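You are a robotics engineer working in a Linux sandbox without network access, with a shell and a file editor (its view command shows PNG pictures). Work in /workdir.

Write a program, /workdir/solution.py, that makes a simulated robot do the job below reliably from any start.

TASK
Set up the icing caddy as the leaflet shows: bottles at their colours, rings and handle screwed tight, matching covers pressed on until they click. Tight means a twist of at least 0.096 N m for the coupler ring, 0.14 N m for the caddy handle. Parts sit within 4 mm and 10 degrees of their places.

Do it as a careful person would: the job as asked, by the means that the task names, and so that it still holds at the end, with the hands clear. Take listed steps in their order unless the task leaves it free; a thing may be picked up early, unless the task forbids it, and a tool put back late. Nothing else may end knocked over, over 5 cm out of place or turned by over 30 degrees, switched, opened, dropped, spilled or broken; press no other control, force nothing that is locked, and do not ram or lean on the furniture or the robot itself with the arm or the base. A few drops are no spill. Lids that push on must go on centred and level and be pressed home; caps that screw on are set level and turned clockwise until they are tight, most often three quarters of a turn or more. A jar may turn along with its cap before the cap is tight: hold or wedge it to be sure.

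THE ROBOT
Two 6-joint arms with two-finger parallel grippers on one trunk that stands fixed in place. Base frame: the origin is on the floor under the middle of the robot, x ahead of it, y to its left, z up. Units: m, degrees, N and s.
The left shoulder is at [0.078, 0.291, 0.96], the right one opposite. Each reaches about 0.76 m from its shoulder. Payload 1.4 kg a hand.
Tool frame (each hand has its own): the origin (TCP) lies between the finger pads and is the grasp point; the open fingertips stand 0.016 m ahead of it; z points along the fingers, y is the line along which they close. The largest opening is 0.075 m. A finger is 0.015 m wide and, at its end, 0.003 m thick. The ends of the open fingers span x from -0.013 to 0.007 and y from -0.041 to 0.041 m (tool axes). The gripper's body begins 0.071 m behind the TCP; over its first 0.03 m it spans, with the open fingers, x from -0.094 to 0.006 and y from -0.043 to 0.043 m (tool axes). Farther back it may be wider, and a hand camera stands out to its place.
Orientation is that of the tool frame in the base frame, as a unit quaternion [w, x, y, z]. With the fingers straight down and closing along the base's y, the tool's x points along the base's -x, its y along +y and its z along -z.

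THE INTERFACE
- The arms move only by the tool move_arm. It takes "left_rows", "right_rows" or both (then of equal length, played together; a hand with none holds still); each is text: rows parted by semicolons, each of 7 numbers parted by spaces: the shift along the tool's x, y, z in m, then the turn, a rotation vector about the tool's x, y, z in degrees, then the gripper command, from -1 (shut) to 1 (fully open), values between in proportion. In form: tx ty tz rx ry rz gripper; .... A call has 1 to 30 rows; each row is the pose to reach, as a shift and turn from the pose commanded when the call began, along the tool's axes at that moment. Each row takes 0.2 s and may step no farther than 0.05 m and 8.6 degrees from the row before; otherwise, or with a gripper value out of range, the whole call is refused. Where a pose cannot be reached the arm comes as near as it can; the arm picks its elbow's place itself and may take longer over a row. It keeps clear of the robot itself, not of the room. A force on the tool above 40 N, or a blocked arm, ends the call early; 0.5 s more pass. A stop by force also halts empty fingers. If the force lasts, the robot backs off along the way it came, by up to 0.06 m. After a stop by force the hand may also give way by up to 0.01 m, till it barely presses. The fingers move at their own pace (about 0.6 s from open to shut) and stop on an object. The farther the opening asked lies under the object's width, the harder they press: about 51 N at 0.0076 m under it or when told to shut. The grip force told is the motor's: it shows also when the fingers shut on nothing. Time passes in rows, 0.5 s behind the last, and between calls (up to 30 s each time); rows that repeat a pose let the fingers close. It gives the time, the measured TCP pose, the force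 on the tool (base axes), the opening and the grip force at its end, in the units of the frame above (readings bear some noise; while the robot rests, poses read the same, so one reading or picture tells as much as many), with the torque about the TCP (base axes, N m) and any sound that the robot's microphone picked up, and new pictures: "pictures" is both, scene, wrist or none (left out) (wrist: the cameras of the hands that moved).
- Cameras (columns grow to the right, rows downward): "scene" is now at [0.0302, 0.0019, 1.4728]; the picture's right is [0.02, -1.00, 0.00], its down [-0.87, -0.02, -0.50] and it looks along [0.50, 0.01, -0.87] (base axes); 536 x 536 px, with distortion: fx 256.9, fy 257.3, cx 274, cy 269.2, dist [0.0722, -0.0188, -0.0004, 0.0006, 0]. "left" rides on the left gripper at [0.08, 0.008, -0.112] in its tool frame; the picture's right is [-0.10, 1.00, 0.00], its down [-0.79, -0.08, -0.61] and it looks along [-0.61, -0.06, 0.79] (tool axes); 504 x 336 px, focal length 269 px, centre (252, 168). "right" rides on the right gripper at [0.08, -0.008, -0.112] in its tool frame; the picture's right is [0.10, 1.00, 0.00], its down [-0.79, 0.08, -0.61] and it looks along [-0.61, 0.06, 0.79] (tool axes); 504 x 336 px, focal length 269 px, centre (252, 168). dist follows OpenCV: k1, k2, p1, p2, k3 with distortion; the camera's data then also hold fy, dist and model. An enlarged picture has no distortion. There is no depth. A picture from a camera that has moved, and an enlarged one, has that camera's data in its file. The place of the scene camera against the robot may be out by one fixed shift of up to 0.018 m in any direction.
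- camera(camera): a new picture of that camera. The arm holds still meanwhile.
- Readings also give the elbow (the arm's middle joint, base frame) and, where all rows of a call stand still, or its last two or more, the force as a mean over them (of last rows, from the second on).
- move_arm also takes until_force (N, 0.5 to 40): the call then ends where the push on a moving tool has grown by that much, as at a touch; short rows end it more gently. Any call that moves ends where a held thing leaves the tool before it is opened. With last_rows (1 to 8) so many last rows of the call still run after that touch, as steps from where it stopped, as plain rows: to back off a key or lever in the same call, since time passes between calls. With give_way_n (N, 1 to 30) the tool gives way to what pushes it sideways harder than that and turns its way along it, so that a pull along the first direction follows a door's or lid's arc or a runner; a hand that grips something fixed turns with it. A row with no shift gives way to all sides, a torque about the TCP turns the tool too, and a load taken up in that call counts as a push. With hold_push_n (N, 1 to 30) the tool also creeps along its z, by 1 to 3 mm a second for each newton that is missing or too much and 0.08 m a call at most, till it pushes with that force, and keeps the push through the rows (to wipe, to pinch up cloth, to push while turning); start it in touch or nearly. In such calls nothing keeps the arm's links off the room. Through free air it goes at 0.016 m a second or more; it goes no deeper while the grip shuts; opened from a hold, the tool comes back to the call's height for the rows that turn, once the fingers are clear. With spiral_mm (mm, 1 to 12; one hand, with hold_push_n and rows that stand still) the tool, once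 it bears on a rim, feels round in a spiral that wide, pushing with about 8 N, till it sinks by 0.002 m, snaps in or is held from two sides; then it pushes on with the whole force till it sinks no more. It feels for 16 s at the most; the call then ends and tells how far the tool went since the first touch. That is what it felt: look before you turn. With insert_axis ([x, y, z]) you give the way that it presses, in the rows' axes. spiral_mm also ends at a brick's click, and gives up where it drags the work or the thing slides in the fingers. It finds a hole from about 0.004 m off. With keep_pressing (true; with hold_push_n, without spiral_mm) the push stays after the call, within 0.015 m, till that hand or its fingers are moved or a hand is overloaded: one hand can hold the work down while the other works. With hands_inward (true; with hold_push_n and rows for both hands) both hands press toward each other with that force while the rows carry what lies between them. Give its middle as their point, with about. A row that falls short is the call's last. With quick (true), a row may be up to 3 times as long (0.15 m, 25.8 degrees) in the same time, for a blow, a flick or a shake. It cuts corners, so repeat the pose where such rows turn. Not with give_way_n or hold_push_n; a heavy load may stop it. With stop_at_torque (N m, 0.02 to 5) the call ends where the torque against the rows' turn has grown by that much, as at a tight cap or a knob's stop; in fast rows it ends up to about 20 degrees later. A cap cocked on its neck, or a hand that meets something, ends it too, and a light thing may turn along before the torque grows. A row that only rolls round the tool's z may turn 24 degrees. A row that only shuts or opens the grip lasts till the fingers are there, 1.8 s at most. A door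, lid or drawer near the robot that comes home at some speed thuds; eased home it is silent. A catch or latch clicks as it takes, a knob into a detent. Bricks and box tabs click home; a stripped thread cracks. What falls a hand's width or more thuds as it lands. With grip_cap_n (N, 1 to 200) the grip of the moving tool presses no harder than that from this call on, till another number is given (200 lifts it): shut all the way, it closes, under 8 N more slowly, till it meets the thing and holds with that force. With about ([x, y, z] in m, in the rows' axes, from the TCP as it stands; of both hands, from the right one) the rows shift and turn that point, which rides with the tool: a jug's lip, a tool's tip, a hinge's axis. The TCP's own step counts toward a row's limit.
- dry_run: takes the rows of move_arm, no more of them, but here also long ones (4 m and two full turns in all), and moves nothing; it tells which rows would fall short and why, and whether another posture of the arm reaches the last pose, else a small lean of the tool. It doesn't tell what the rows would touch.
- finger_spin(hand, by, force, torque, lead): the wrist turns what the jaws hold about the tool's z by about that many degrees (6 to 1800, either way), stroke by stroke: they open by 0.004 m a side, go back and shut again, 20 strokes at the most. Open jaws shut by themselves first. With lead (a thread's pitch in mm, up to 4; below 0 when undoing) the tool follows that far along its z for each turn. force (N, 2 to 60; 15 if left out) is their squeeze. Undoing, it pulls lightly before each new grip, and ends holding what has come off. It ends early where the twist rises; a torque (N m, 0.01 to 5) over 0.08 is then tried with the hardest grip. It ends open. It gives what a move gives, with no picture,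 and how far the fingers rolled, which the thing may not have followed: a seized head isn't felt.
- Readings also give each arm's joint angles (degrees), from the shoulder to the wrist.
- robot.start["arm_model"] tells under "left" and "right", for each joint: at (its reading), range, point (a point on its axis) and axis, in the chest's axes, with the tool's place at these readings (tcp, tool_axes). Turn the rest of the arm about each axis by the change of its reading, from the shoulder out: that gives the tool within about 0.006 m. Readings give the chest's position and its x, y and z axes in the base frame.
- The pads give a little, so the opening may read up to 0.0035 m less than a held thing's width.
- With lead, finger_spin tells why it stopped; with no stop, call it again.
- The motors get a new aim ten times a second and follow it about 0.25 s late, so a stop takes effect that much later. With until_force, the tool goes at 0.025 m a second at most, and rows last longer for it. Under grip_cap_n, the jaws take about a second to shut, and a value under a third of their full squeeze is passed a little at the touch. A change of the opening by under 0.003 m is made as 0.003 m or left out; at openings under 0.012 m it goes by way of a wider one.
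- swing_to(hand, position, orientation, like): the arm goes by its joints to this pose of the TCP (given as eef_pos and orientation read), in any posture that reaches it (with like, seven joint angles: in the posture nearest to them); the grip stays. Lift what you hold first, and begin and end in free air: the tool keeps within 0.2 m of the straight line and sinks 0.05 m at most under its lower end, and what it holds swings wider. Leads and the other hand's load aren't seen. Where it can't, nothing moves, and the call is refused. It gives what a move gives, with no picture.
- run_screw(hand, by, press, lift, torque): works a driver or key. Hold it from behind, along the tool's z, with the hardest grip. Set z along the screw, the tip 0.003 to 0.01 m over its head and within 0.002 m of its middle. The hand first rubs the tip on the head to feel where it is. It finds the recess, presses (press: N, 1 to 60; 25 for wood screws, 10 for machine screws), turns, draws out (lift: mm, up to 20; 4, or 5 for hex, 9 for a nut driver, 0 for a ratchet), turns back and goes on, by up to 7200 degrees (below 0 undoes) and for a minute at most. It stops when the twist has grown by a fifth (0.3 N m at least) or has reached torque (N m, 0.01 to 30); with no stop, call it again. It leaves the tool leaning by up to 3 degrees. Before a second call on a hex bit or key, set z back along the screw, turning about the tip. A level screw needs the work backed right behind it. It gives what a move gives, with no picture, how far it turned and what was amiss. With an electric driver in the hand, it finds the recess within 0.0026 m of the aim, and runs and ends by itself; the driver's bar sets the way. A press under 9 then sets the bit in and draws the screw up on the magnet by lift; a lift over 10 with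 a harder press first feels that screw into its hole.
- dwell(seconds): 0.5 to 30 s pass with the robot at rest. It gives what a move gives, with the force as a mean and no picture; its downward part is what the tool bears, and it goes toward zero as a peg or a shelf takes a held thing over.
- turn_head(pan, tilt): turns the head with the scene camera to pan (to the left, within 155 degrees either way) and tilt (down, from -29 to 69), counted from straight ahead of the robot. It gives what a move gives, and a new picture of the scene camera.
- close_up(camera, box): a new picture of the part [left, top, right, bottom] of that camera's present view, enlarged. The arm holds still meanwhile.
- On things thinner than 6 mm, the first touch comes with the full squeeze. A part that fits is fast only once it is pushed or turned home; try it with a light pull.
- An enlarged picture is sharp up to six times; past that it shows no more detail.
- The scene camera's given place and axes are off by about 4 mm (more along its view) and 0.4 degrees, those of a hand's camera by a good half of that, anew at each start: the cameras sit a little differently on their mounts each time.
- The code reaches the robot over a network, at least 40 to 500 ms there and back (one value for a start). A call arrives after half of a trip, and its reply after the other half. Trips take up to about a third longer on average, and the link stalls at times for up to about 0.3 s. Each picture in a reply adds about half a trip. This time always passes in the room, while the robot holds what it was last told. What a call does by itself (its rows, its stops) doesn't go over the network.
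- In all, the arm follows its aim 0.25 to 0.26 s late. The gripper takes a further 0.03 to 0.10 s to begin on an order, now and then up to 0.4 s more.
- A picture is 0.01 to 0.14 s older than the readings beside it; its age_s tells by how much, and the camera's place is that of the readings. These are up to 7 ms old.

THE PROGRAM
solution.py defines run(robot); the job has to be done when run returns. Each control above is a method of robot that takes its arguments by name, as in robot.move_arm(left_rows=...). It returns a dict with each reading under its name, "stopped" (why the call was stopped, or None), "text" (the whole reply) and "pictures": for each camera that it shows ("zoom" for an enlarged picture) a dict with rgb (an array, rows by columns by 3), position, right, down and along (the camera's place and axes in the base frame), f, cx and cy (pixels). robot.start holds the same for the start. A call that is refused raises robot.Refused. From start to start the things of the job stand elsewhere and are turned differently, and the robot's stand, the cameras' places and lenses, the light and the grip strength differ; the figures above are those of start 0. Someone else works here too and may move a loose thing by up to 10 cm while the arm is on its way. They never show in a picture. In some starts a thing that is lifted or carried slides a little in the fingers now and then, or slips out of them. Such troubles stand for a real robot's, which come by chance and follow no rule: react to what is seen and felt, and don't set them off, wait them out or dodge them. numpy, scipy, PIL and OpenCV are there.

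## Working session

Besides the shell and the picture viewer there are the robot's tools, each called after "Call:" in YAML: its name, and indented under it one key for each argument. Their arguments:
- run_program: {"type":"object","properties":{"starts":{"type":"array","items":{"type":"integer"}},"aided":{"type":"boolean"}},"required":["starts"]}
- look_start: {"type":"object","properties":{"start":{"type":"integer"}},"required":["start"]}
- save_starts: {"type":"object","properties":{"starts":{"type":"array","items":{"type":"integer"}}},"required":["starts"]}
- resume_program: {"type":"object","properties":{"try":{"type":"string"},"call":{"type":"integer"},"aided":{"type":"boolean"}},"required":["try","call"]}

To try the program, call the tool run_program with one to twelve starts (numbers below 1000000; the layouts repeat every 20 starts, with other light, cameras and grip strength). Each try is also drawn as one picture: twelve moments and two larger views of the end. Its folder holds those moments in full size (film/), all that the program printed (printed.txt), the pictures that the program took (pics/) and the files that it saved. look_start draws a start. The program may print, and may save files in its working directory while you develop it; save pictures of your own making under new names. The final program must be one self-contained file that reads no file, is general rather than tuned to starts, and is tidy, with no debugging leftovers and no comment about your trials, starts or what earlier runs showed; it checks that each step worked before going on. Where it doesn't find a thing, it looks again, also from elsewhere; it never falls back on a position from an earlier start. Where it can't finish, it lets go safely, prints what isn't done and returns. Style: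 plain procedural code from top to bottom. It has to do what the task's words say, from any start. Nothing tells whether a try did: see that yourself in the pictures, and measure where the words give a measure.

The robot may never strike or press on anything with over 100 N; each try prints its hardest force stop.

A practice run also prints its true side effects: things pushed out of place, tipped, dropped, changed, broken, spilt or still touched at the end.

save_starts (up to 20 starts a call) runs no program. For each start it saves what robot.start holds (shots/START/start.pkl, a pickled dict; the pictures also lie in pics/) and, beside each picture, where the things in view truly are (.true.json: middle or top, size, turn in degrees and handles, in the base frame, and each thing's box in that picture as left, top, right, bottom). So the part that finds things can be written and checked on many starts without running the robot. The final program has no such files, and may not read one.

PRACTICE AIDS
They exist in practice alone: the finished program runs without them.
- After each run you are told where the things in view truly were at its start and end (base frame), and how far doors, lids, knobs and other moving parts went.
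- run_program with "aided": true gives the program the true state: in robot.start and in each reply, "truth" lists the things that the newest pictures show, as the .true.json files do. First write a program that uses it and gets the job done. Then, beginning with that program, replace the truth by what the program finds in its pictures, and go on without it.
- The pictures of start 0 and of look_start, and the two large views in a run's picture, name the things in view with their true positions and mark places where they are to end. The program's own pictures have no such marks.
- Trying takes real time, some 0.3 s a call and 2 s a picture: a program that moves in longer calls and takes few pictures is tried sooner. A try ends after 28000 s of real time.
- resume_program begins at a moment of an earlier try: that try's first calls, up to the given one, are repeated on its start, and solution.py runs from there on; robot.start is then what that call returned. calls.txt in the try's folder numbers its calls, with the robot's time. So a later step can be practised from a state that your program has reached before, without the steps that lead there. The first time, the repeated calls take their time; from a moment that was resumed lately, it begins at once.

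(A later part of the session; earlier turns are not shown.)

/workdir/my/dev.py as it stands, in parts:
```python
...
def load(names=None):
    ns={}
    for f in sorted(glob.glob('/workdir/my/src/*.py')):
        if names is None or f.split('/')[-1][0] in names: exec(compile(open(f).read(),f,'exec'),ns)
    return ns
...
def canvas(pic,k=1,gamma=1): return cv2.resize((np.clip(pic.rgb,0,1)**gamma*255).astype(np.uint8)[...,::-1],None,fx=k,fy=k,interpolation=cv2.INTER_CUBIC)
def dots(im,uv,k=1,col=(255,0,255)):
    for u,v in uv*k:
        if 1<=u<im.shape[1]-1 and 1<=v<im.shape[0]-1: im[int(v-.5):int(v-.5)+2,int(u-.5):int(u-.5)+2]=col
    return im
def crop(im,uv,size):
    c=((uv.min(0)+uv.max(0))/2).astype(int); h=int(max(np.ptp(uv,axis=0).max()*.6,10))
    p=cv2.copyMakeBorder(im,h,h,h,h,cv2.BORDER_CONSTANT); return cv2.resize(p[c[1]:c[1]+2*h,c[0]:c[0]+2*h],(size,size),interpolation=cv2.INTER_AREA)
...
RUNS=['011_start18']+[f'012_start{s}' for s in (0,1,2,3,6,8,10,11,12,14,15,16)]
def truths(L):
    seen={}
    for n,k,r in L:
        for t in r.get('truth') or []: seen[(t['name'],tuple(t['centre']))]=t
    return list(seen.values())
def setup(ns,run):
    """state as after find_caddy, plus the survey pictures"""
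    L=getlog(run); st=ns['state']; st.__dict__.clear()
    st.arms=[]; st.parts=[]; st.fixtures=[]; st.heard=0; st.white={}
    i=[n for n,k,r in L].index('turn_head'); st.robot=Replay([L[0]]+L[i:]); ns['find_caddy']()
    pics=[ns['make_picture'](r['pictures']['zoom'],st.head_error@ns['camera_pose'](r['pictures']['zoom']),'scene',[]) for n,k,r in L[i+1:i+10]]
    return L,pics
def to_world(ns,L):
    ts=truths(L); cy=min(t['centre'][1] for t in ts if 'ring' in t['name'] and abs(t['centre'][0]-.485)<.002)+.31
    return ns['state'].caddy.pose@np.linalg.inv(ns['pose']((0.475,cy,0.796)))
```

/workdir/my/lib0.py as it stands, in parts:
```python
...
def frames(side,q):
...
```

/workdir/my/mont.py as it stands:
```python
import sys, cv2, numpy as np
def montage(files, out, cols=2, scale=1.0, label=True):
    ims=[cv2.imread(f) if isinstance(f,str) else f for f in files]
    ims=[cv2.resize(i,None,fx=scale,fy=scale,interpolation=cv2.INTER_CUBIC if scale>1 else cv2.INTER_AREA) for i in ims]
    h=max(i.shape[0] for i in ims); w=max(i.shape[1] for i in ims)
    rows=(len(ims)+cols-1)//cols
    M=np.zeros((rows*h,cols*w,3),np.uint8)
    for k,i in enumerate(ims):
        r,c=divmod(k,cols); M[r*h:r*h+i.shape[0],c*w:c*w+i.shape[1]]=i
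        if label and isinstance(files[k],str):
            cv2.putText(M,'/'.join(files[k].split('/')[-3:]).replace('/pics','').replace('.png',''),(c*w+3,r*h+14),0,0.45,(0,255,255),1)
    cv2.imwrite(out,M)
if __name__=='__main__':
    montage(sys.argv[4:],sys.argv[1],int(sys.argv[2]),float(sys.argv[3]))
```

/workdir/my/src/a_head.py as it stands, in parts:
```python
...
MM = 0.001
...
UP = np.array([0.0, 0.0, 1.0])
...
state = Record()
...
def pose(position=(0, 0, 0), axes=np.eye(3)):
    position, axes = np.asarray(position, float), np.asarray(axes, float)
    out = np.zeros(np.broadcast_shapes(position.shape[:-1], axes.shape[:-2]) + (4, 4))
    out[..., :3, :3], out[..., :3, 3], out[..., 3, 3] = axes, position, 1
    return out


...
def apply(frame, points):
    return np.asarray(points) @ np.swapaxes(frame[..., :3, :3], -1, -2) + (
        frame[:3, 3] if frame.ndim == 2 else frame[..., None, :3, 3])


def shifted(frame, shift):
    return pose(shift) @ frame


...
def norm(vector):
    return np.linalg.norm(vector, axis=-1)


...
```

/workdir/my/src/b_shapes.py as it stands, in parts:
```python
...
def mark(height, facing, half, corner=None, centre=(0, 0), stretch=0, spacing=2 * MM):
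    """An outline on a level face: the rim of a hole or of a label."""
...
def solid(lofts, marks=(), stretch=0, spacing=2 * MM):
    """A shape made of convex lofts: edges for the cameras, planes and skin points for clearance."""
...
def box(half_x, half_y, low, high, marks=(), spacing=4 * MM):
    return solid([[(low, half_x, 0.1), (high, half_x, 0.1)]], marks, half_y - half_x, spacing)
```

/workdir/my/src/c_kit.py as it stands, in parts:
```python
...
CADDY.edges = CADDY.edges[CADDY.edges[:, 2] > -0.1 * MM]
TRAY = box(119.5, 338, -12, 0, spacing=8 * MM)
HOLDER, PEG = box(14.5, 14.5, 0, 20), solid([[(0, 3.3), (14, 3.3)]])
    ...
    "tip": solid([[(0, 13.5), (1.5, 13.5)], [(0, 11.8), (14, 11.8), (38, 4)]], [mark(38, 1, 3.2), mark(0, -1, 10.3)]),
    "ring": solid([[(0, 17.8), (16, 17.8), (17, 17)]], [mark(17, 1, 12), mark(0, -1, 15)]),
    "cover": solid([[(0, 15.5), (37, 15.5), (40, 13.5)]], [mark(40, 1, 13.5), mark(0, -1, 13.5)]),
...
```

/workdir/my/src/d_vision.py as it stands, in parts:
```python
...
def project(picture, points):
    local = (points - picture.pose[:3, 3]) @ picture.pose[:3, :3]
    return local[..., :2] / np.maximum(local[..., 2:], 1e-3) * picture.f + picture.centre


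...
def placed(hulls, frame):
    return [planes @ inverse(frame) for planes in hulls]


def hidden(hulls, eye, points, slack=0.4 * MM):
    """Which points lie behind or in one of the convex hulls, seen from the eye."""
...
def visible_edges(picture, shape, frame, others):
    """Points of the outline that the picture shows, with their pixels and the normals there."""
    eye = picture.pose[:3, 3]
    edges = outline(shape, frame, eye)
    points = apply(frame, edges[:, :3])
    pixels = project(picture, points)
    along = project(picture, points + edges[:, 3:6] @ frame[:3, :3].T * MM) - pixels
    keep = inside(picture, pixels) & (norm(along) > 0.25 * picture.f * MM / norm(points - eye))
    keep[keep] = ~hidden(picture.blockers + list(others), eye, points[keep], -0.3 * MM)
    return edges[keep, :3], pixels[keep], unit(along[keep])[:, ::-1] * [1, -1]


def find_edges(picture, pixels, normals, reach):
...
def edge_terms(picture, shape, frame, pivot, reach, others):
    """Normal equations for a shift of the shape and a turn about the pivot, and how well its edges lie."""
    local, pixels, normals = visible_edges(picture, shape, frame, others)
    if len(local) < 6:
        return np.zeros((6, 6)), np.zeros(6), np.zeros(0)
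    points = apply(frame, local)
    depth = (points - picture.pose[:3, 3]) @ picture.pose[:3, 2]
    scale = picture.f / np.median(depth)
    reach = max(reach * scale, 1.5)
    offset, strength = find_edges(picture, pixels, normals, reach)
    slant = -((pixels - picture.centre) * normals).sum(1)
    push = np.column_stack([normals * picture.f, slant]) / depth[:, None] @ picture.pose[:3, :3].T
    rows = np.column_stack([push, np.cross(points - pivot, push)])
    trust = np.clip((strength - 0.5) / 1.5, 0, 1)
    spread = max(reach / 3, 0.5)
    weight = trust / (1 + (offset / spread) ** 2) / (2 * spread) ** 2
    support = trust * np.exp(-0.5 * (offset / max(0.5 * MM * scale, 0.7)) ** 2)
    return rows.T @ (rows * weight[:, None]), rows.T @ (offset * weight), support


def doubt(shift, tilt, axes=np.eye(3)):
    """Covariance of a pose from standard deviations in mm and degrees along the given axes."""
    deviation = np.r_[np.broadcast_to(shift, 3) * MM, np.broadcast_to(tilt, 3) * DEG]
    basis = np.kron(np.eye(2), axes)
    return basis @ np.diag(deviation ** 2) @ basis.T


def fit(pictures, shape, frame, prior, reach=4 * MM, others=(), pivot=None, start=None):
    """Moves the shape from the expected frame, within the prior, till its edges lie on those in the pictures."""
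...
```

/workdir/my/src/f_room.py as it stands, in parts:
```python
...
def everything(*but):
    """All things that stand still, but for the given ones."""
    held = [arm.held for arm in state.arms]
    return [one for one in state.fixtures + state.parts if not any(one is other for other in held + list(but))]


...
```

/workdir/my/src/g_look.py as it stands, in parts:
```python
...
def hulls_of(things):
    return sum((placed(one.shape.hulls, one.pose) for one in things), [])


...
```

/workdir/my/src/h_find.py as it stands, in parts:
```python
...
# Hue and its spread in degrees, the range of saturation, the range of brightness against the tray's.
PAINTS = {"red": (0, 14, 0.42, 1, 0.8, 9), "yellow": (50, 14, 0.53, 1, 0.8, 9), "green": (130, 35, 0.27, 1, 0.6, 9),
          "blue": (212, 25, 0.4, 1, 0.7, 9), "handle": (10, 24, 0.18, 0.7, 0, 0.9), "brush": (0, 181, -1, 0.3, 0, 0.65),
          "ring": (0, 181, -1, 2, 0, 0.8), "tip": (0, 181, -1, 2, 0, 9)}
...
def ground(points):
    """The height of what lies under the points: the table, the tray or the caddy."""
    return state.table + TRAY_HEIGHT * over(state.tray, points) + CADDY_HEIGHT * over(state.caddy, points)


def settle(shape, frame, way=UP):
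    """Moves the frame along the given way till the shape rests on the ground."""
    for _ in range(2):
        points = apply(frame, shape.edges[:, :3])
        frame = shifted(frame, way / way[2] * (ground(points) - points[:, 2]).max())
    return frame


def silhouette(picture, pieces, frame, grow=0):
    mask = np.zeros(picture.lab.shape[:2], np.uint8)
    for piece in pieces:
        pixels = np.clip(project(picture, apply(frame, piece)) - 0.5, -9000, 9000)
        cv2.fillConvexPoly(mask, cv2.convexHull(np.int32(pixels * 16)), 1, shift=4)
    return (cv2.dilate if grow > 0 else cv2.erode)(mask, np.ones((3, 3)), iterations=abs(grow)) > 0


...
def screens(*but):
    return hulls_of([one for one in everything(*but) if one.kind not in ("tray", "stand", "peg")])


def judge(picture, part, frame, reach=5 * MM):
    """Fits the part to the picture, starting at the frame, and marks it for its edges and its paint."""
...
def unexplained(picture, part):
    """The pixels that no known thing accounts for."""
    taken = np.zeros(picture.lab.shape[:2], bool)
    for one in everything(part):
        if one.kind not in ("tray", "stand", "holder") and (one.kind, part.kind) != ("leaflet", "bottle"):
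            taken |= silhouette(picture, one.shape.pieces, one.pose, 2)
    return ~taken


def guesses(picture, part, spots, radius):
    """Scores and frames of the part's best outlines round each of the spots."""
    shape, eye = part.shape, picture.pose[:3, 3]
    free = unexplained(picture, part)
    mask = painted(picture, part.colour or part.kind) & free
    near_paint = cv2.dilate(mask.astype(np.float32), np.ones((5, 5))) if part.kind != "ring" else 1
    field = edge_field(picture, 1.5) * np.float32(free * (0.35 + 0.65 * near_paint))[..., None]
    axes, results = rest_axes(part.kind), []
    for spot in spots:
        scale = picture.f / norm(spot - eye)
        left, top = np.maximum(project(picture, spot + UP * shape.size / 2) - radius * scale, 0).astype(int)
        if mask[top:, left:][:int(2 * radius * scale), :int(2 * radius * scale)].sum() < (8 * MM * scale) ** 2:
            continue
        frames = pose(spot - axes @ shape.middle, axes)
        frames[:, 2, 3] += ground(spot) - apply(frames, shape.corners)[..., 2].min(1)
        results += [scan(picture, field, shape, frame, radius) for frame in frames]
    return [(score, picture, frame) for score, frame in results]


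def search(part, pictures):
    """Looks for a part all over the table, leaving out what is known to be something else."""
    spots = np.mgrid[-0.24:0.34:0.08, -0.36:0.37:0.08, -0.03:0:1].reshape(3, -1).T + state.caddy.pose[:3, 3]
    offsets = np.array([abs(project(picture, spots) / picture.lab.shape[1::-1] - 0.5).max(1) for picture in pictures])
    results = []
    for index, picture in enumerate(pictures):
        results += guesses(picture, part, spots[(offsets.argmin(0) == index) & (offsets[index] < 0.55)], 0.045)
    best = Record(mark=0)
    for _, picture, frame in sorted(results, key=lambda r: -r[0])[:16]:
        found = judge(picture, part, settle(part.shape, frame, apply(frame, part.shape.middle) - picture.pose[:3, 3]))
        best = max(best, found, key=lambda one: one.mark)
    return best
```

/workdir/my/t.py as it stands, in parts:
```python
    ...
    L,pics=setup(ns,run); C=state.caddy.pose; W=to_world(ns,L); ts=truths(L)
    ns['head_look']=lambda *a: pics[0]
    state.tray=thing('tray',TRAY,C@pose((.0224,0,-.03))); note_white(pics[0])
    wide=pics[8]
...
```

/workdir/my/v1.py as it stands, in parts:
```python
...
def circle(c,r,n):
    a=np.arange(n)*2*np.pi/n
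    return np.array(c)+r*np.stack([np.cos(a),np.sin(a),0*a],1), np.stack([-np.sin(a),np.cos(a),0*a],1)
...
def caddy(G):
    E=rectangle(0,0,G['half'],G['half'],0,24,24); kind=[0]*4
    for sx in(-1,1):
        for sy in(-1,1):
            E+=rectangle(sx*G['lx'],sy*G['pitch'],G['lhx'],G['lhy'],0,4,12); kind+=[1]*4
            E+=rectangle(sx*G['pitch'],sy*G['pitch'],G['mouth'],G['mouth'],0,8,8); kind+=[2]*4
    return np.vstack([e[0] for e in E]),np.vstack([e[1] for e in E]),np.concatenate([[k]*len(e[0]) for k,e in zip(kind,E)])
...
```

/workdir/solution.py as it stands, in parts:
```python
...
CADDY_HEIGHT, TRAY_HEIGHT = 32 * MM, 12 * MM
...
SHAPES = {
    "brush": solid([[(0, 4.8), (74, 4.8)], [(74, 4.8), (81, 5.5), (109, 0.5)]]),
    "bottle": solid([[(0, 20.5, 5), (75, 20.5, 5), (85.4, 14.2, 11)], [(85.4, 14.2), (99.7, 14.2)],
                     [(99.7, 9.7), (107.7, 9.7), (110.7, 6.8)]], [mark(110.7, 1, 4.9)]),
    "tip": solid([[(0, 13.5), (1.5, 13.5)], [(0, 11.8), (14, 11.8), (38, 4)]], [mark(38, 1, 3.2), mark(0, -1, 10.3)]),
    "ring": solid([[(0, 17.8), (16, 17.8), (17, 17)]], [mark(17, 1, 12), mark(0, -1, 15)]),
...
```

```bash
cd /workdir; cat > my/t2.py <<'E'
from dev import *
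ns=load('abcdefgh'); globals().update({k:v for k,v in ns.items() if not k.startswith('__')})
ims=[]
for run in sys.argv[1:]:
    L,pics=setup(ns,run); found=pickle.load(open(f'../tmp/found_{run}.pkl','rb'))
    print([(t['name'],t['centre']) for t in truths(L) if 'ring' in t['name']], state.caddy.pose[:3,3])
    for kind,col,F in found:
        if kind not in ('tip','ring','handle'): continue
        sh=SHAPES[kind]; mid=apply(F,sh.middle)
        p=min(pics[2:8],key=lambda p:abs(project(p,mid)-268).max())
        px=visible_edges(p,sh,F,[])[1]
        if len(px)<3: continue
        ims.append(crop(dots(canvas(p,3),px,3),px*3,140))
montage(ims,'../tmp/a.png',11,1)
E
cd my; python3 t2.py 012_start0 012_start1 012_start3 012_start14
```

```text
[('coupler ring', [0.485, -0.15, 0.774]), ('coupler ring', [0.494, -0.2, 0.774]), ('coupler ring', [0.485, -0.27, 0.774]), ('coupler ring', [0.485, -0.33, 0.774])] [ 0.475  -0.0283  0.7974]
[('coupler ring', [0.485, -0.1, 0.774]), ('coupler ring', [0.501, -0.16, 0.774]), ('coupler ring', [0.485, -0.22, 0.774]), ('coupler ring', [0.485, -0.28, 0.774])] [0.4714 0.0182 0.8038]
[('coupler ring', [0.485, -0.15, 0.774]), ('coupler ring', [0.501, -0.207, 0.774]), ('coupler ring', [0.46, -0.268, 0.774]), ('coupler ring', [0.485, -0.33, 0.774])] [ 0.4745 -0.0116  0.8014]
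[('coupler ring', [0.485, -0.2, 0.774]), ('coupler ring', [0.485, -0.26, 0.774]), ('coupler ring', [0.485, -0.32, 0.774]), ('coupler ring', [0.485, -0.38, 0.774])] [ 0.4652 -0.0631  0.8095]
```

View /workdir/tmp/a.png

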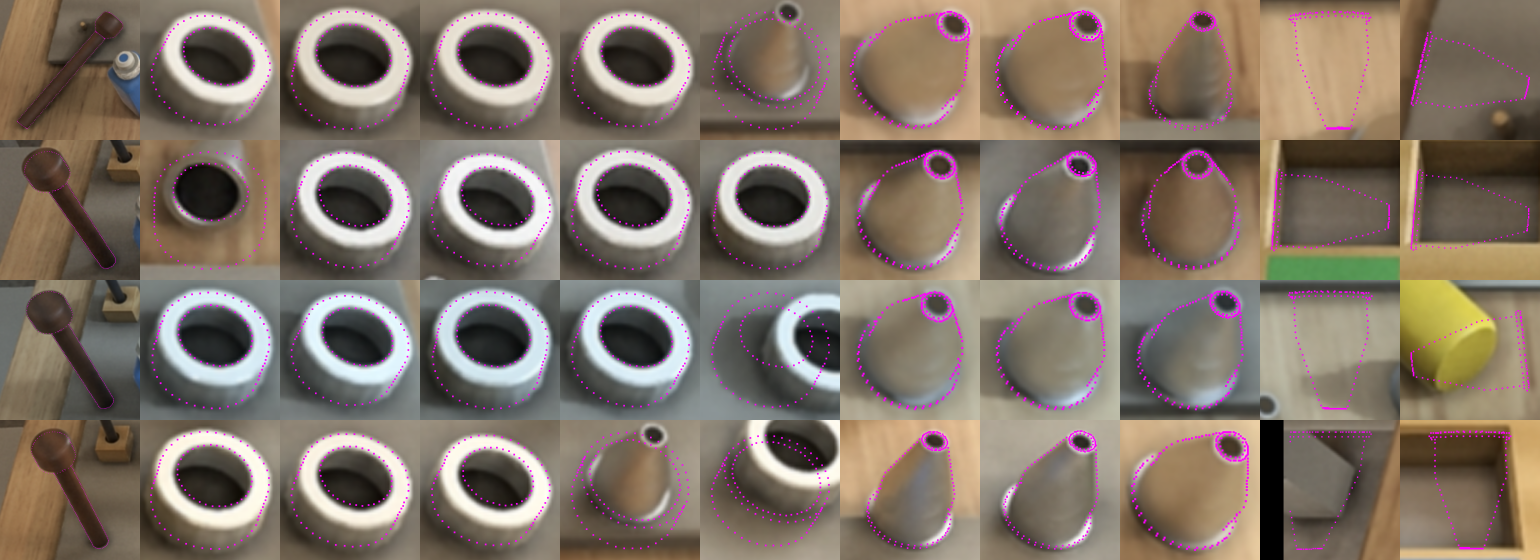

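```bash
cd /workdir; python3 - <<'E'
p='my/src/d_vision.py'; s=open(p).read()
s=s.replace('''    keep[keep] = ~hidden(picture.blockers + list(others), eye, points[keep], -0.3 * MM)
''','''    keep[keep] = ~hidden(picture.blockers + list(others), eye, points[keep], -0.3 * MM)
    cells = np.round(pixels[keep] * norm(points[0] - eye) / picture.f / (1.5 * MM)) @ [1, 1j]
    keep = np.flatnonzero(keep)[np.unique(cells, return_index=True)[1]]
''')
s=s.replace('''    support = trust * np.exp(''','''    support = strength / (strength + 1.5) * np.exp(''')
open(p,'w').write(s)
E
cat > my/t2.py <<'E'
from dev import *
ns=load('abcdefgh'); globals().update({k:v for k,v in ns.items() if not k.startswith('__')})
data=[]
for run in RUNS[:6]:
    L,pics=setup(ns,run); W=to_world(ns,L)
    for t in truths(L):
        if 'ring' in t['name']:
            F=pose(apply(W,t['centre'])); F[2,3]=state.table+TRAY_HEIGHT
            p=min(pics[2:8],key=lambda p:abs(project(p,F[:3,3])-268).max()); data.append([p,F])
def score(x,upd=False):
    sh=solid([[(0,x[0]),(x[3]-1,x[0]),(x[3],x[1])]],[mark(x[3],1,x[2])]); r=[]
    for d in data:
        f=fit([d[0]],sh,d[1],doubt([5,5,.1],.05),3*MM); r.append(f.support)
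    return np.mean(r)
x=np.array([18.5,18,12,17.]); best=score(x); print(best)
for step in (.5,.25):
  for it in range(2):
    for i in range(4):
        for s in (1,-1):
            y=x.copy(); y[i]+=s*step; v=score(y)
            if v>best: best,x=v,y; break
    print(x,best)
E
cd my; time python3 t2.py; python3 - <<'E'
import pickle
L=pickle.load(open('/workdir/runs/006_start1/log.pkl','rb')); print(len(L)); 
import glob; print(len(glob.glob('/workdir/runs/006_start1/pics/*.png')))
E
cd ..; python3 my/mont.py tmp/a.png 6 0.5 $(ls runs/006_start1/pics/*zoom.png | head -30)
```

```text
0.5905818022792898
[19.  17.5 12.5 16.5] 0.7433667483879107
[19.  17.5 12.5 16. ] 0.7444698788248404
[19.   17.5  12.25 16.25] 0.7479601291608917
[19.   17.5  12.25 16.25] 0.7479601291608917
84
55
real	0m23.161s
user	0m23.316s
sys	0m0.248s
```

View /workdir/tmp/a.png

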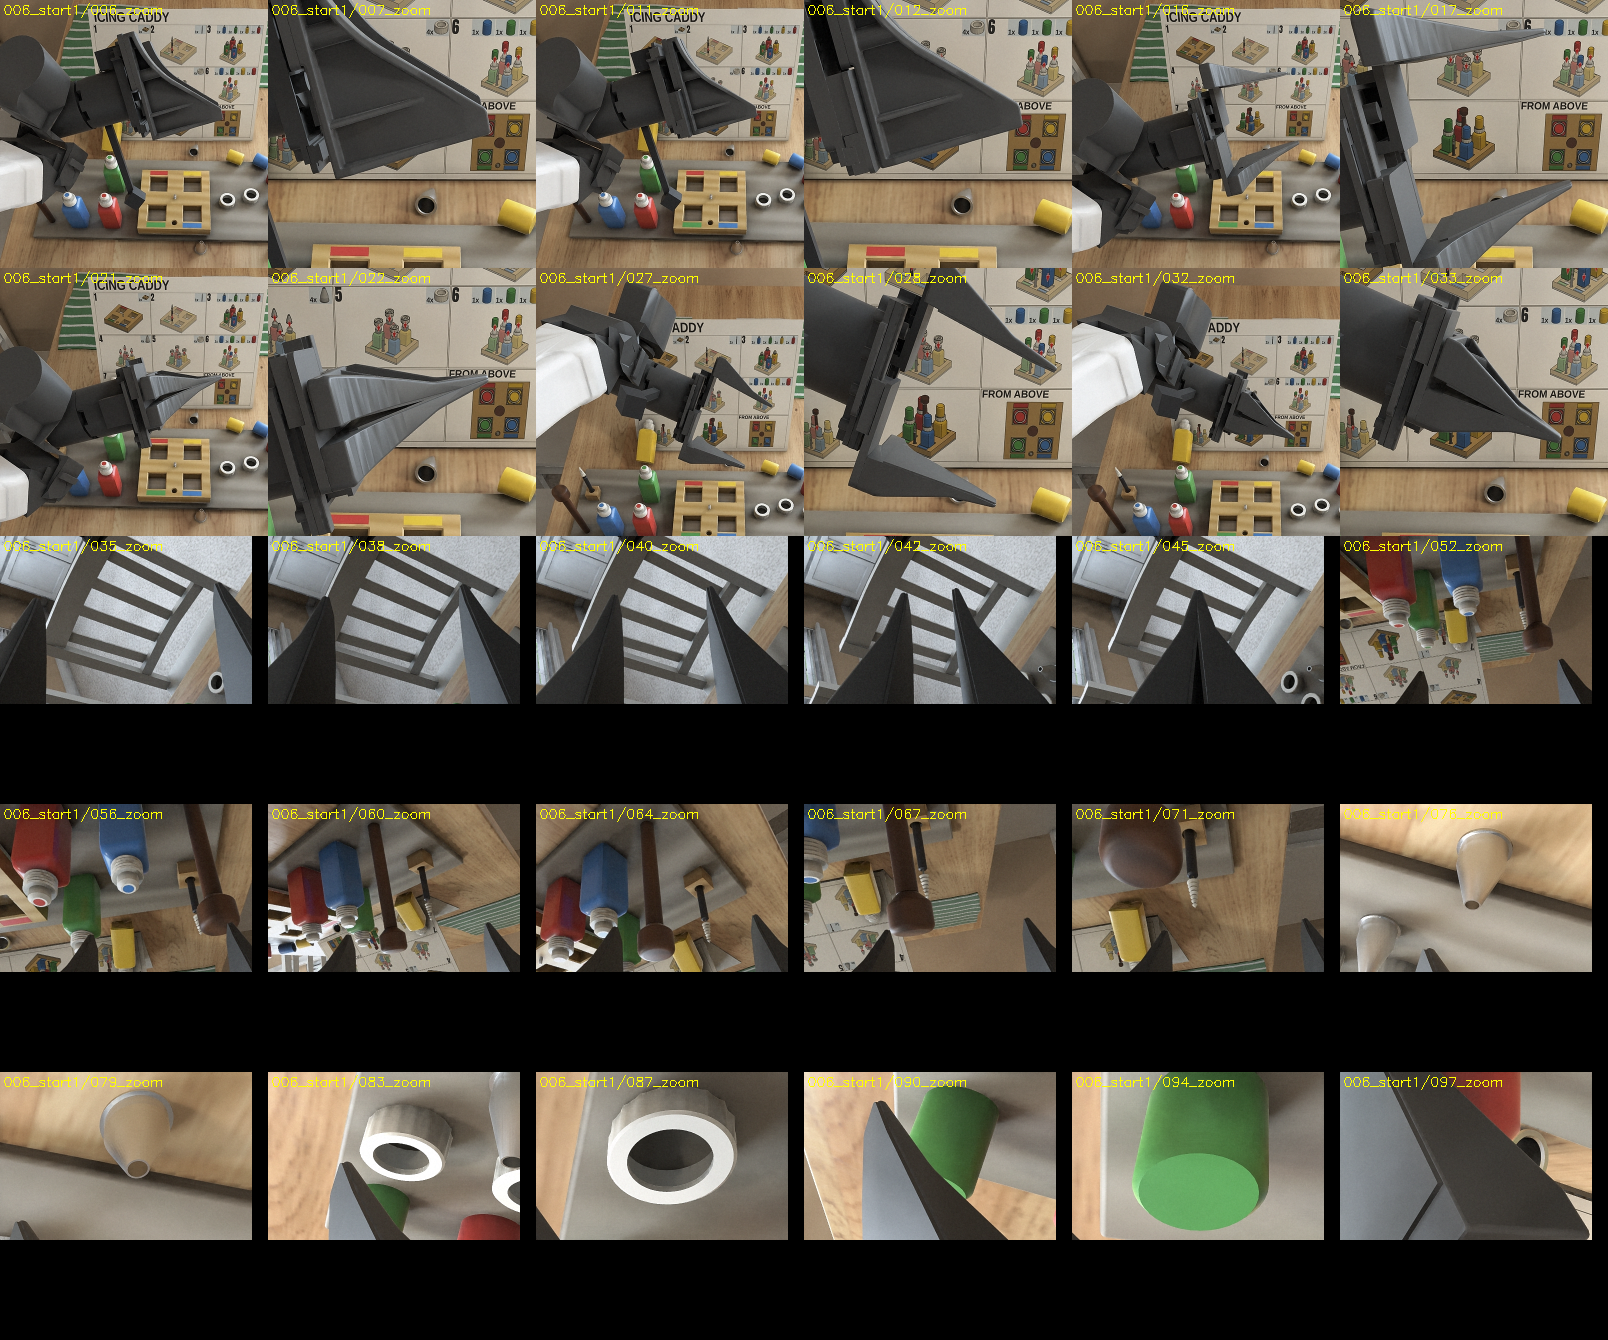

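```bash
cd /workdir; sed -i 's/"ring": solid(\[\[(0, 17.8), (16, 17.8), (17, 17)\]\], \[mark(17, 1, 12), mark(0, -1, 15)\]),/"ring": solid([[(0, 18.8), (14, 18.8), (16.7, 17.8)]], [mark(16.7, 1, 12.3), mark(0, -1, 15)]),/' my/src/c_kit.py
python3 - <<'E'
p='/workdir/my/src/h_find.py'; s=open(p).read()
s=s.replace('''        if mask[top:, left:][:int(2 * radius * scale), :int(2 * radius * scale)].sum() < (8 * MM * scale) ** 2:
''','''        area = mask[top:, left:][:int(2 * radius * scale), :int(2 * radius * scale)].sum() / scale ** 2
        if area < min(0.45 * shape.size, 0.025 if part.colour else 0.011) ** 2:
''')
open(p,'w').write(s)
p='/workdir/my/t.py'; s=open(p).read()
s=s.replace("    ns['head_look']=lambda *a: pics[0]\n","")
open(p,'w').write(s)
E
cd my; export OMP_NUM_THREADS=1 OPENBLAS_NUM_THREADS=1; (python3 t.py 0 1 2 3 4 5 6 > ../tmp/o1.txt 2>&1 &) ; timeout 570 python3 t.py 7 8 9 10 11 12 >../tmp/o2.txt; cat ../tmp/o1.txt ../tmp/o2.txt
```

```text
011_start18 leaflet [235.6  24.5 -39.2] [-2.3 29.8  0. ] 0.82
 botr 0.65 T0 e1 5s| boty 0.70 T0 e1 7s| botg 0.65 T0 e1 7s| botb 0.64 T0 e1 4s| covr 0.75 T90 e2 1s| covy 0.44 T87 e5 1s| covg 0.75 T0 e2 1s| covb 0.69 T89 e-1 1s| han 0.37 T89 e-1 11s| bru 0.63 T0 e3 3s| rin 0.58 T0 e2 1s| rin 0.56 T0 e1 1s| rin 0.56 T0 e1 1s| rin 0.54 T0 e1 1s| rin 0.34 T180 e161 1s| tip 0.63 T0 e2 5s| tip 0.58 T0 e3 5s| tip 0.50 T0 e2 5s| tip 0.29 T107 e106 5s| tip 0.29 T107 e106 5s|
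012_start0 leaflet [228.7  15.1 -39.3] [ 0.5 29.8 -0. ] 0.85
 botr 0.63 T89 e3 6s| boty 0.70 T0 e1 6s| botg 0.68 T0 e1 6s| botb 0.66 T0 e1 5s| covr 0.79 T90 e2 1s| covy 0.56 T88 e3 1s| covg 0.74 T0 e2 1s| covb 0.78 T88 e3 1s| han 0.32 T80 e-1 16s| bru 0.34 T90 e339 3s| rin 0.61 T0 e1 1s| rin 0.61 T0 e1 1s| rin 0.60 T0 e2 1s| rin 0.58 T0 e2 1s| rin 0.30 T180 e95 1s| tip 0.65 T0 e2 5s| tip 0.58 T0 e2 5s| tip 0.58 T0 e2 5s| tip 0.40 T0 e2 5s| tip 0.37 T113 e128 5s|
012_start1 leaflet [223.6  -2.7 -39.3] [ 0.5 29.8 -0. ] 0.8
 botr 0.70 T0 e1 5s| boty 0.78 T55 e1 7s| botg 0.72 T0 e1 7s| botb 0.68 T0 e1 9s| covr 0.78 T0 e2 1s| covy 0.83 T89 e2 1s| covg 0.79 T0 e2 1s| covb 0.80 T89 e-1 1s| han 0.63 T0 e-1 21s| bru 0.50 T0 e14 3s| rin 0.64 T0 e1 1s| rin 0.62 T0 e2 1s| rin 0.61 T0 e1 1s| rin 0.59 T0 e2 1s| rin 0.35 T0 e180 1s| tip 0.66 T0 e2 6s| tip 0.64 T0 e2 6s| tip 0.61 T0 e2 6s| tip 0.51 T114 e88 5s| tip 0.44 T114 e65 4s|
012_start2 leaflet [231.8   7.9 -39.5] [-0.1 29.7  0. ] 0.84
 botr 0.68 T0 e1 3s| boty 0.69 T1 e1 6s| botg 0.67 T0 e1 6s| botb 0.66 T1 e1 6s| covr 0.73 T0 e2 1s| covy 0.53 T88 e2 1s| covg 0.72 T89 e2 1s| covb 0.57 T85 e17 1s| han 0.30 T89 e-1 24s| bru 0.31 T89 e347 4s| rin 0.59 T0 e1 1s| rin 0.58 T0 e1 1s| rin 0.57 T0 e1 1s| rin 0.54 T0 e2 1s| rin 0.30 T180 e128 1s| tip 0.63 T0 e2 6s| tip 0.61 T109 e2 6s| tip 0.50 T0 e2 6s| tip 0.50 T0 e3 6s| tip 0.36 T110 e78 6s|
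012_start3 leaflet [215.4   0.3 -39.1] [-0.3 29.9 -0. ] 0.77
 botr 0.64 T0 e1 6s| boty 0.63 T91 e2 6s| botg 0.71 T65 e1 8s| botb 0.66 T0 e1 6s| covr 0.73 T88 e4 1s| covy 0.80 T90 e2 1s| covg 0.75 T0 e2 1s| covb 0.77 T90 e2 1s| han 0.65 T0 e-1 12s| bru 0.69 T0 e0 3s| rin 0.67 T0 e1 1s| rin 0.63 T0 e2 1s| rin 0.59 T0 e2 1s| rin 0.62 T0 e2 1s| rin 0.30 T180 e78 1s| tip 0.61 T0 e2 6s| tip 0.59 T0 e2 6s| tip 0.55 T0 e2 6s| tip 0.47 T0 e2 6s| tip 0.31 T109 e50 6s|
012_start6 leaflet [235.6   8.2 -39.3] [ 0.2 29.9  0. ] 0.85
 botr 0.68 T0 e1 4s| boty 0.71 T0 e1 8s| botg 0.69 T0 e1 8s| botb 0.66 T89 e3 6s| covr 0.50 T87 e5 1s| covy 0.83 T89 e2 1s| covg 0.77 T89 e3 1s| covb 0.76 T90 e3 1s| han 0.64 T0 e-1 9s| bru 0.73 T0 e0 3s| rin 0.62 T0 e1 1s| rin 0.60 T0 e1 1s| rin 0.60 T0 e2 1s| rin 0.58 T0 e2 1s| rin 0.32 T180 e22 1s| tip 0.63 T0 e3 6s| tip 0.62 T0 e2 6s| tip 0.58 T0 e2 6s| tip 0.54 T112 e1 6s| tip 0.35 T109 e197 6s|
012_start10 leaflet [220.6  -1.4 -39.3] [ 0.  29.8 -0. ] 0.83
 botr 0.67 T89 e3 6s| boty 0.72 T0 e1 8s| botg 0.68 T1 e1 7s| botb 0.64 T89 e4 8s| covr 0.78 T90 e2 1s| covy 0.79 T89 e2 1s| covg 0.77 T0 e2 1s| covb 0.75 T89 e2 1s| han 0.48 T92 e-1 19s| bru 0.71 T0 e0 3s| rin 0.61 T0 e1 1s| rin 0.61 T0 e1 1s| rin 0.59 T0 e1 1s| rin 0.59 T0 e1 1s| rin 0.31 T180 e91 1s| tip 0.67 T0 e2 5s| tip 0.61 T0 e2 5s| tip 0.57 T0 e2 5s| tip 0.32 T113 e69 5s| tip 0.30 T114 e115 5s|
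012_start11 leaflet [224.1  13.6 -39.5] [ 0.7 29.7 -0. ] 0.87
 botr 0.64 T0 e1 5s| boty 0.71 T0 e1 8s| botg 0.68 T0 e1 6s| botb 0.70 T89 e3 8s| covr 0.58 T89 e3 1s| covy 0.73 T89 e2 1s| covg 0.76 T0 e2 1s| covb 0.77 T89 e2 1s| han 0.67 T0 e-1 12s| bru 0.45 T88 e174 3s| rin 0.65 T0 e1 1s| rin 0.62 T0 e1 1s| rin 0.62 T0 e1 1s| rin 0.62 T0 e1 1s| rin 0.33 T180 e84 1s| tip 0.65 T0 e2 5s| tip 0.62 T0 e2 5s| tip 0.60 T0 e1 5s| tip 0.56 T111 e2 5s| tip 0.31 T107 e26 5s|
012_start12 leaflet [233.2  38.2 -39.3] [-3.5 29.8  0. ] 0.82
 botr 0.66 T0 e1 5s| boty 0.52 T90 e10 7s| botg 0.67 T0 e1 8s| botb 0.63 T0 e1 7s| covr 0.69 T88 e3 1s| covy 0.78 T90 e2 1s| covg 0.75 T0 e2 1s| covb 0.72 T0 e2 1s| han 0.62 T0 e-1 11s| bru 0.71 T0 e0 3s| rin 0.60 T0 e1 1s| rin 0.60 T0 e1 1s| rin 0.59 T0 e2 1s| rin 0.61 T0 e2 1s| rin 0.28 T180 e75 1s| tip 0.63 T0 e2 6s| tip 0.60 T0 e3 6s| tip 0.59 T0 e2 6s| tip 0.49 T0 e2 5s| tip 0.31 T115 e37 4s|
012_start14 leaflet [233.7  41.5 -39.1] [-3.7 29.8  0. ] 0.83
 botr 0.64 T90 e2 6s| boty 0.72 T0 e1 6s| botg 0.69 T0 e1 7s| botb 0.68 T89 e3 5s| covr 0.47 T87 e6 1s| covy 0.82 T90 e3 1s| covg 0.79 T0 e3 1s| covb 0.62 T89 e-1 1s| han 0.62 T0 e-1 20s| bru 0.33 T91 e375 3s| rin 0.63 T0 e1 1s| rin 0.62 T0 e2 1s| rin 0.59 T0 e2 1s| rin 0.61 T0 e2 1s| rin 0.39 T180 e57 1s| tip 0.67 T0 e3 6s| tip 0.67 T0 e3 5s| tip 0.66 T0 e2 6s| tip 0.64 T0 e2 6s| tip 0.34 T113 e162 6s|
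012_start15 leaflet [224.4   1.  -39.3] [-1.7 29.9  0. ] 0.87
 botr 0.69 T0 e1 9s| boty 0.70 T0 e2 7s| botg 0.68 T0 e1 7s| botb 0.67 T0 e1 7s| covr 0.78 T90 e3 1s| covy 0.77 T0 e2 1s| covg 0.68 T86 e5 1s| covb 0.79 T89 e-1 1s| han 0.43 T80 e-1 11s| bru 0.69 T0 e0 3s| rin 0.62 T0 e2 1s| rin 0.61 T0 e1 1s| rin 0.59 T0 e2 1s| rin 0.60 T0 e2 1s| rin 0.33 T180 e107 1s| tip 0.62 T0 e3 6s| tip 0.51 T0 e3 6s| tip 0.50 T0 e2 6s| tip 0.36 T112 e103 6s| tip 0.29 T109 e271 6s|
012_start16 leaflet [225.5  15.  -39.3] [ 0.  29.9  0. ] 0.86
 botr 0.65 T89 e3 8s| boty 0.71 T0 e1 6s| botg 0.68 T0 e1 10s| botb 0.66 T90 e2 6s| covr 0.72 T89 e3 1s| covy 0.72 T88 e3 1s| covg 0.80 T89 e2 1s| covb 0.75 T0 e2 1s| han 0.21 T88 e-1 19s| bru 0.69 T0 e0 4s| rin 0.65 T0 e1 1s| rin 0.64 T0 e2 1s| rin 0.66 T0 e2 1s| rin 0.64 T0 e1 1s| rin 0.31 T180 e473 1s| tip 0.64 T0 e2 6s| tip 0.61 T0 e2 6s| tip 0.61 T0 e2 7s| tip 0.52 T0 e2 6s| tip 0.35 T109 e31 6s|
```

```bash
cd /workdir; cat > my/t2.py <<'E'
from dev import *
ns=load('abcdefgh'); globals().update({k:v for k,v in ns.items() if not k.startswith('__')})
ims=[]
for run,sel in [('011_start18','cy han T'),('012_start0','han B'),('012_start1','T B'),('012_start2','cb han B'),('012_start10','T han'),('012_start12','by'),('012_start14','cr B'),('012_start15','T han cg'),('012_start16','han'),('012_start6','cr'),('012_start11','B')]:
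    L,pics=setup(ns,run); found=pickle.load(open(f'../tmp/found_{run}.pkl','rb')); W=to_world(ns,L)
    def show(mid,sh=None,F=None,r=.035):
        p=min(pics[2:8],key=lambda p:abs(project(p,mid)-268).max()); im=canvas(p,3,.7)
        if sh: im=dots(im,visible_edges(p,sh,F,[])[1],3)
        c=project(p,mid)*3; r=r*p.f/.8*3; ims.append(crop(im,np.array([c-r,c+r]),260))
    for s in sel.split():
        if s=='T':
            for t in truths(L):
                if t['name']=='icing tip' and min(norm(apply(F,[0,0,.019])-apply(W,t['centre'])) for k,c,F in found if k=='tip')>.008: show(apply(W,t['centre']))
        elif s=='B': show(apply(state.caddy.pose,[.055,.3,.02]),r=.06)
        else:
            for k,c,F in found:
                if s==k[0]+(c or 'x')[0] or s==k[:3]: show(apply(F,SHAPES[k].middle),SHAPES[k],F,SHAPES[k].size)
montage(ims,'../tmp/a.png',6,1)
E
cd my; python3 t2.py
```

```text
(no output)
```

View /workdir/tmp/a.png

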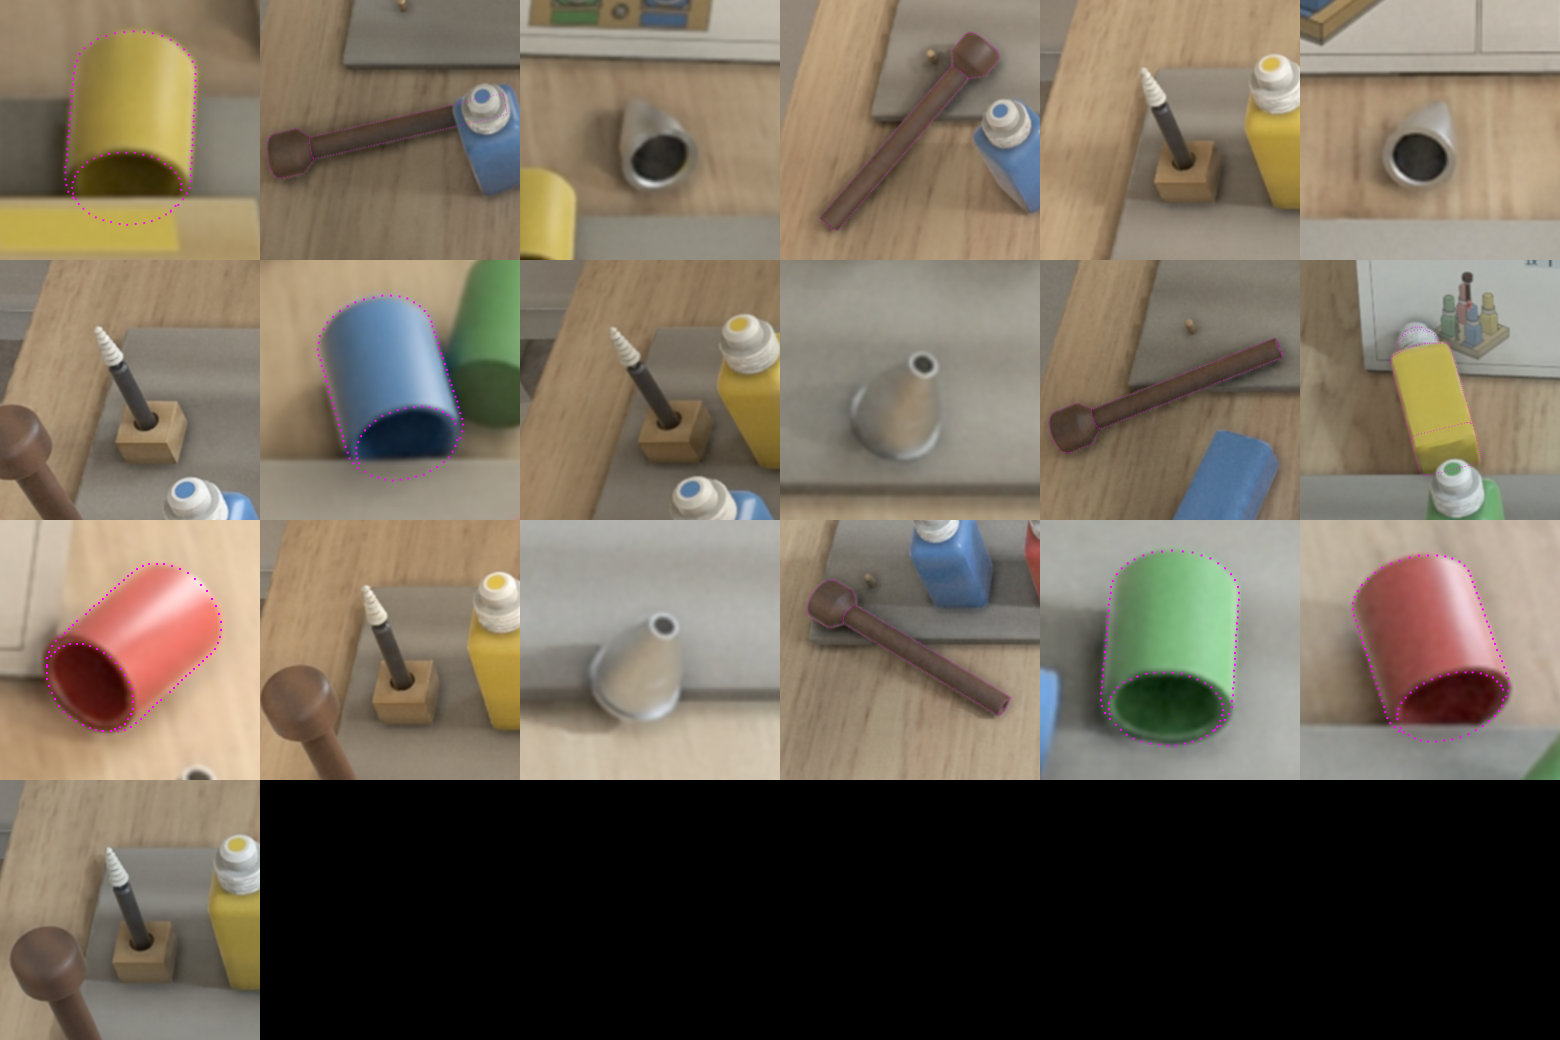

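```bash
cd /workdir; python3 - <<'E'
p='/workdir/my/src/h_find.py'; s=open(p).read()
s=s.replace('''"handle": (10, 24, 0.18, 0.7, 0, 0.9)''','''"handle": (6, 15, 0.15, 0.7, 0, 1.25)''')
s=s.replace('''"red": (0, 14, 0.42, 1, 0.8, 9), "yellow": (50, 14, 0.53, 1, 0.8, 9), "green": (130, 35, 0.27, 1, 0.6, 9),
          "blue": (212, 25, 0.4, 1, 0.7, 9)''','''"red": (0, 14, 0.42, 1, 0.2, 9), "yellow": (50, 14, 0.53, 1, 0.2, 9), "green": (130, 35, 0.27, 1, 0.2, 9),
          "blue": (212, 25, 0.4, 1, 0.2, 9)''')
s=s.replace('''    return hulls_of([one for one in everything(*but) if one.kind not in ("tray", "stand", "peg")])''',
'''    """What may hide a part; the tray is lowered a little so that it does not hide the foot of what stands on it."""
    return (hulls_of([one for one in everything(*but) if one.kind not in ("tray", "stand", "peg")])
            + placed(TRAY.hulls, shifted(state.tray.pose, -2.5 * MM * UP)))''')
s=s.replace('''            taken |= silhouette(picture, one.shape.pieces, one.pose, 2)
    return ~taken''','''            taken |= silhouette(picture, one.shape.pieces, one.pose, 2)
    rim = np.zeros(taken.shape, np.uint8)
    for pixel in visible_edges(picture, TRAY, state.tray.pose, [])[1]:
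        cv2.circle(rim, pixel.astype(int), 3, 1, -1)
    return ~taken & (rim == 0)''')
s=s.replace('''    best = Record(mark=0)
    for _, picture, frame in sorted(results, key=lambda r: -r[0])[:16]:
        found = judge(picture, part, settle(part.shape, frame, apply(frame, part.shape.middle) - picture.pose[:3, 3]))
        best = max(best, found, key=lambda one: one.mark)
    return best''','''    best, tried = Record(mark=0), np.full((1, 6), np.inf)
    for _, picture, frame in sorted(results, key=lambda r: -r[0]):
        middle = apply(frame, part.shape.middle)
        key = np.r_[middle / part.shape.size * 3, frame[:3, 2] * 5]
        if len(tried) <= 24 and norm(tried - key).min() > 1:
            tried = np.vstack([tried, key])
            found = judge(picture, part, settle(part.shape, frame, middle - picture.pose[:3, 3]))
            best = max(best, found, key=lambda one: one.mark)
    return best''')
s=s.replace('''        frames[:, 2, 3] += ground(spot) - apply''','''        frames[:, 2, 3] += ground(spot) - apply''')
open(p,'w').write(s)
p='/workdir/my/src/c_kit.py'; s=open(p).read()
s=s.replace("TRAY = box(119.5, 338, -12, 0, spacing=8 * MM)","TRAY = box(119.5, 338, -12, 0, spacing=3 * MM)")
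open(p,'w').write(s)
E
cd my; export OMP_NUM_THREADS=1 OPENBLAS_NUM_THREADS=1; (python3 t.py 0 1 2 3  > ../tmp/o1.txt 2>&1 &) ; timeout 570 python3 t.py 7 9 11 12 >../tmp/o2.txt; sleep 20; cat ../tmp/o1.txt ../tmp/o2.txt | grep -v leaflet
```

```text
 botr 0.64 T0 e1 6s| boty 0.69 T0 e1 8s| botg 0.64 T1 e1 8s| botb 0.64 T0 e1 5s| covr 0.75 T90 e2 1s| covy 0.55 T87 e5 1s| covg 0.75 T0 e2 1s| covb 0.69 T89 e-1 1s| han 0.43 T90 e-1 3s| bru 0.61 T0 e3 3s| rin 0.56 T0 e1 1s| rin 0.56 T0 e1 1s| rin 0.58 T0 e2 1s| rin 0.54 T0 e1 1s| rin 0.33 T180 e162 1s| tip 0.63 T0 e2 6s| tip 0.59 T0 e3 6s| tip 0.50 T0 e2 6s| tip 0.31 T111 e227 6s| tip 0.28 T109 e436 6s|
 botr 0.63 T89 e3 8s| boty 0.70 T0 e1 7s| botg 0.67 T1 e1 7s| botb 0.66 T0 e1 6s| covr 0.79 T90 e2 1s| covy 0.70 T88 e3 1s| covg 0.74 T0 e2 1s| covb 0.78 T88 e3 1s| han 0.56 T81 e-1 6s| bru 0.62 T0 e4 3s| rin 0.61 T0 e1 1s| rin 0.61 T0 e1 1s| rin 0.60 T0 e2 1s| rin 0.58 T0 e2 1s| rin 0.38 T180 e57 1s| tip 0.65 T0 e2 6s| tip 0.58 T0 e2 6s| tip 0.55 T0 e2 6s| tip 0.49 T0 e3 6s| tip 0.35 T110 e38 6s|
 botr 0.70 T0 e1 6s| boty 0.78 T55 e1 7s| botg 0.69 T0 e1 8s| botb 0.67 T0 e1 9s| covr 0.78 T0 e2 1s| covy 0.83 T89 e2 1s| covg 0.81 T0 e2 1s| covb 0.80 T89 e-1 1s| han 0.61 T0 e-1 5s| bru 0.69 T0 e3 3s| rin 0.64 T0 e1 1s| rin 0.62 T0 e2 1s| rin 0.61 T0 e1 1s| rin 0.59 T0 e2 1s| rin 0.35 T0 e179 1s| tip 0.65 T0 e2 6s| tip 0.62 T0 e2 6s| tip 0.61 T0 e2 6s| tip 0.36 T108 e361 6s| tip 0.36 T116 e73 6s|
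 botr 0.68 T0 e1 6s| boty 0.67 T0 e1 7s| botg 0.66 T0 e1 8s| botb 0.65 T0 e1 7s| covr 0.74 T0 e2 1s| covy 0.69 T88 e2 1s| covg 0.72 T89 e2 1s| covb 0.64 T90 e3 1s| han 0.58 T81 e-1 5s| bru 0.61 T0 e4 3s| rin 0.59 T0 e1 1s| rin 0.58 T0 e1 1s| rin 0.57 T0 e1 1s| rin 0.54 T0 e2 1s| rin 0.40 T180 e57 1s| tip 0.64 T0 e2 6s| tip 0.61 T109 e2 5s| tip 0.50 T0 e2 4s| tip 0.50 T0 e3 4s| tip 0.46 T114 e404 7s|
 botr 0.67 T89 e3 8s| boty 0.69 T0 e1 10s| botg 0.68 T1 e1 8s| botb 0.64 T89 e4 9s| covr 0.78 T90 e2 1s| covy 0.79 T89 e2 1s| covg 0.77 T0 e2 1s| covb 0.71 T89 e2 1s| han 0.65 T93 e-1 6s| bru 0.62 T0 e3 3s| rin 0.61 T0 e1 1s| rin 0.61 T0 e1 1s| rin 0.59 T0 e1 1s| rin 0.59 T0 e1 1s| rin 0.39 T180 e57 1s| tip 0.67 T0 e2 6s| tip 0.62 T0 e2 6s| tip 0.61 T0 e2 7s| tip 0.57 T0 e2 6s| tip 0.34 T114 e116 6s|
 botr 0.66 T0 e1 6s| boty 0.53 T88 e7 7s| botg 0.66 T1 e1 8s| botb 0.63 T0 e1 7s| covr 0.68 T88 e3 1s| covy 0.78 T90 e2 1s| covg 0.75 T0 e2 1s| covb 0.72 T0 e2 1s| han 0.53 T0 e-1 4s| bru 0.50 T0 e14 3s| rin 0.60 T0 e1 1s| rin 0.60 T0 e1 1s| rin 0.59 T0 e2 1s| rin 0.61 T0 e2 1s| rin 0.35 T180 e56 1s| tip 0.63 T0 e2 6s| tip 0.60 T0 e3 6s| tip 0.59 T0 e2 6s| tip 0.49 T0 e2 6s| tip 0.36 T102 e435 6s|
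 botr 0.69 T0 e1 8s| boty 0.70 T0 e2 8s| botg 0.67 T0 e1 8s| botb 0.67 T0 e1 9s| covr 0.78 T90 e3 1s| covy 0.77 T0 e2 1s| covg 0.68 T86 e5 1s| covb 0.79 T90 e-1 1s| han 0.57 T86 e-1 4s| bru 0.61 T0 e4 3s| rin 0.62 T0 e2 1s| rin 0.61 T0 e1 1s| rin 0.59 T0 e2 1s| rin 0.60 T0 e2 1s| rin 0.32 T180 e17 1s| tip 0.63 T0 e2 6s| tip 0.62 T0 e3 6s| tip 0.53 T0 e2 6s| tip 0.51 T0 e3 6s| tip 0.35 T108 e74 6s|
 botr 0.65 T89 e3 9s| boty 0.70 T0 e1 6s| botg 0.68 T0 e1 10s| botb 0.66 T90 e2 6s| covr 0.72 T89 e3 1s| covy 0.71 T88 e3 1s| covg 0.79 T89 e2 1s| covb 0.75 T0 e2 1s| han 0.51 T92 e-1 6s| bru 0.60 T0 e4 3s| rin 0.65 T0 e2 1s| rin 0.66 T0 e2 1s| rin 0.65 T0 e1 1s| rin 0.64 T0 e1 1s| rin 0.39 T180 e56 1s| tip 0.64 T0 e2 4s| tip 0.61 T0 e2 6s| tip 0.61 T0 e2 6s| tip 0.52 T0 e2 6s| tip 0.35 T116 e220 6s|
```

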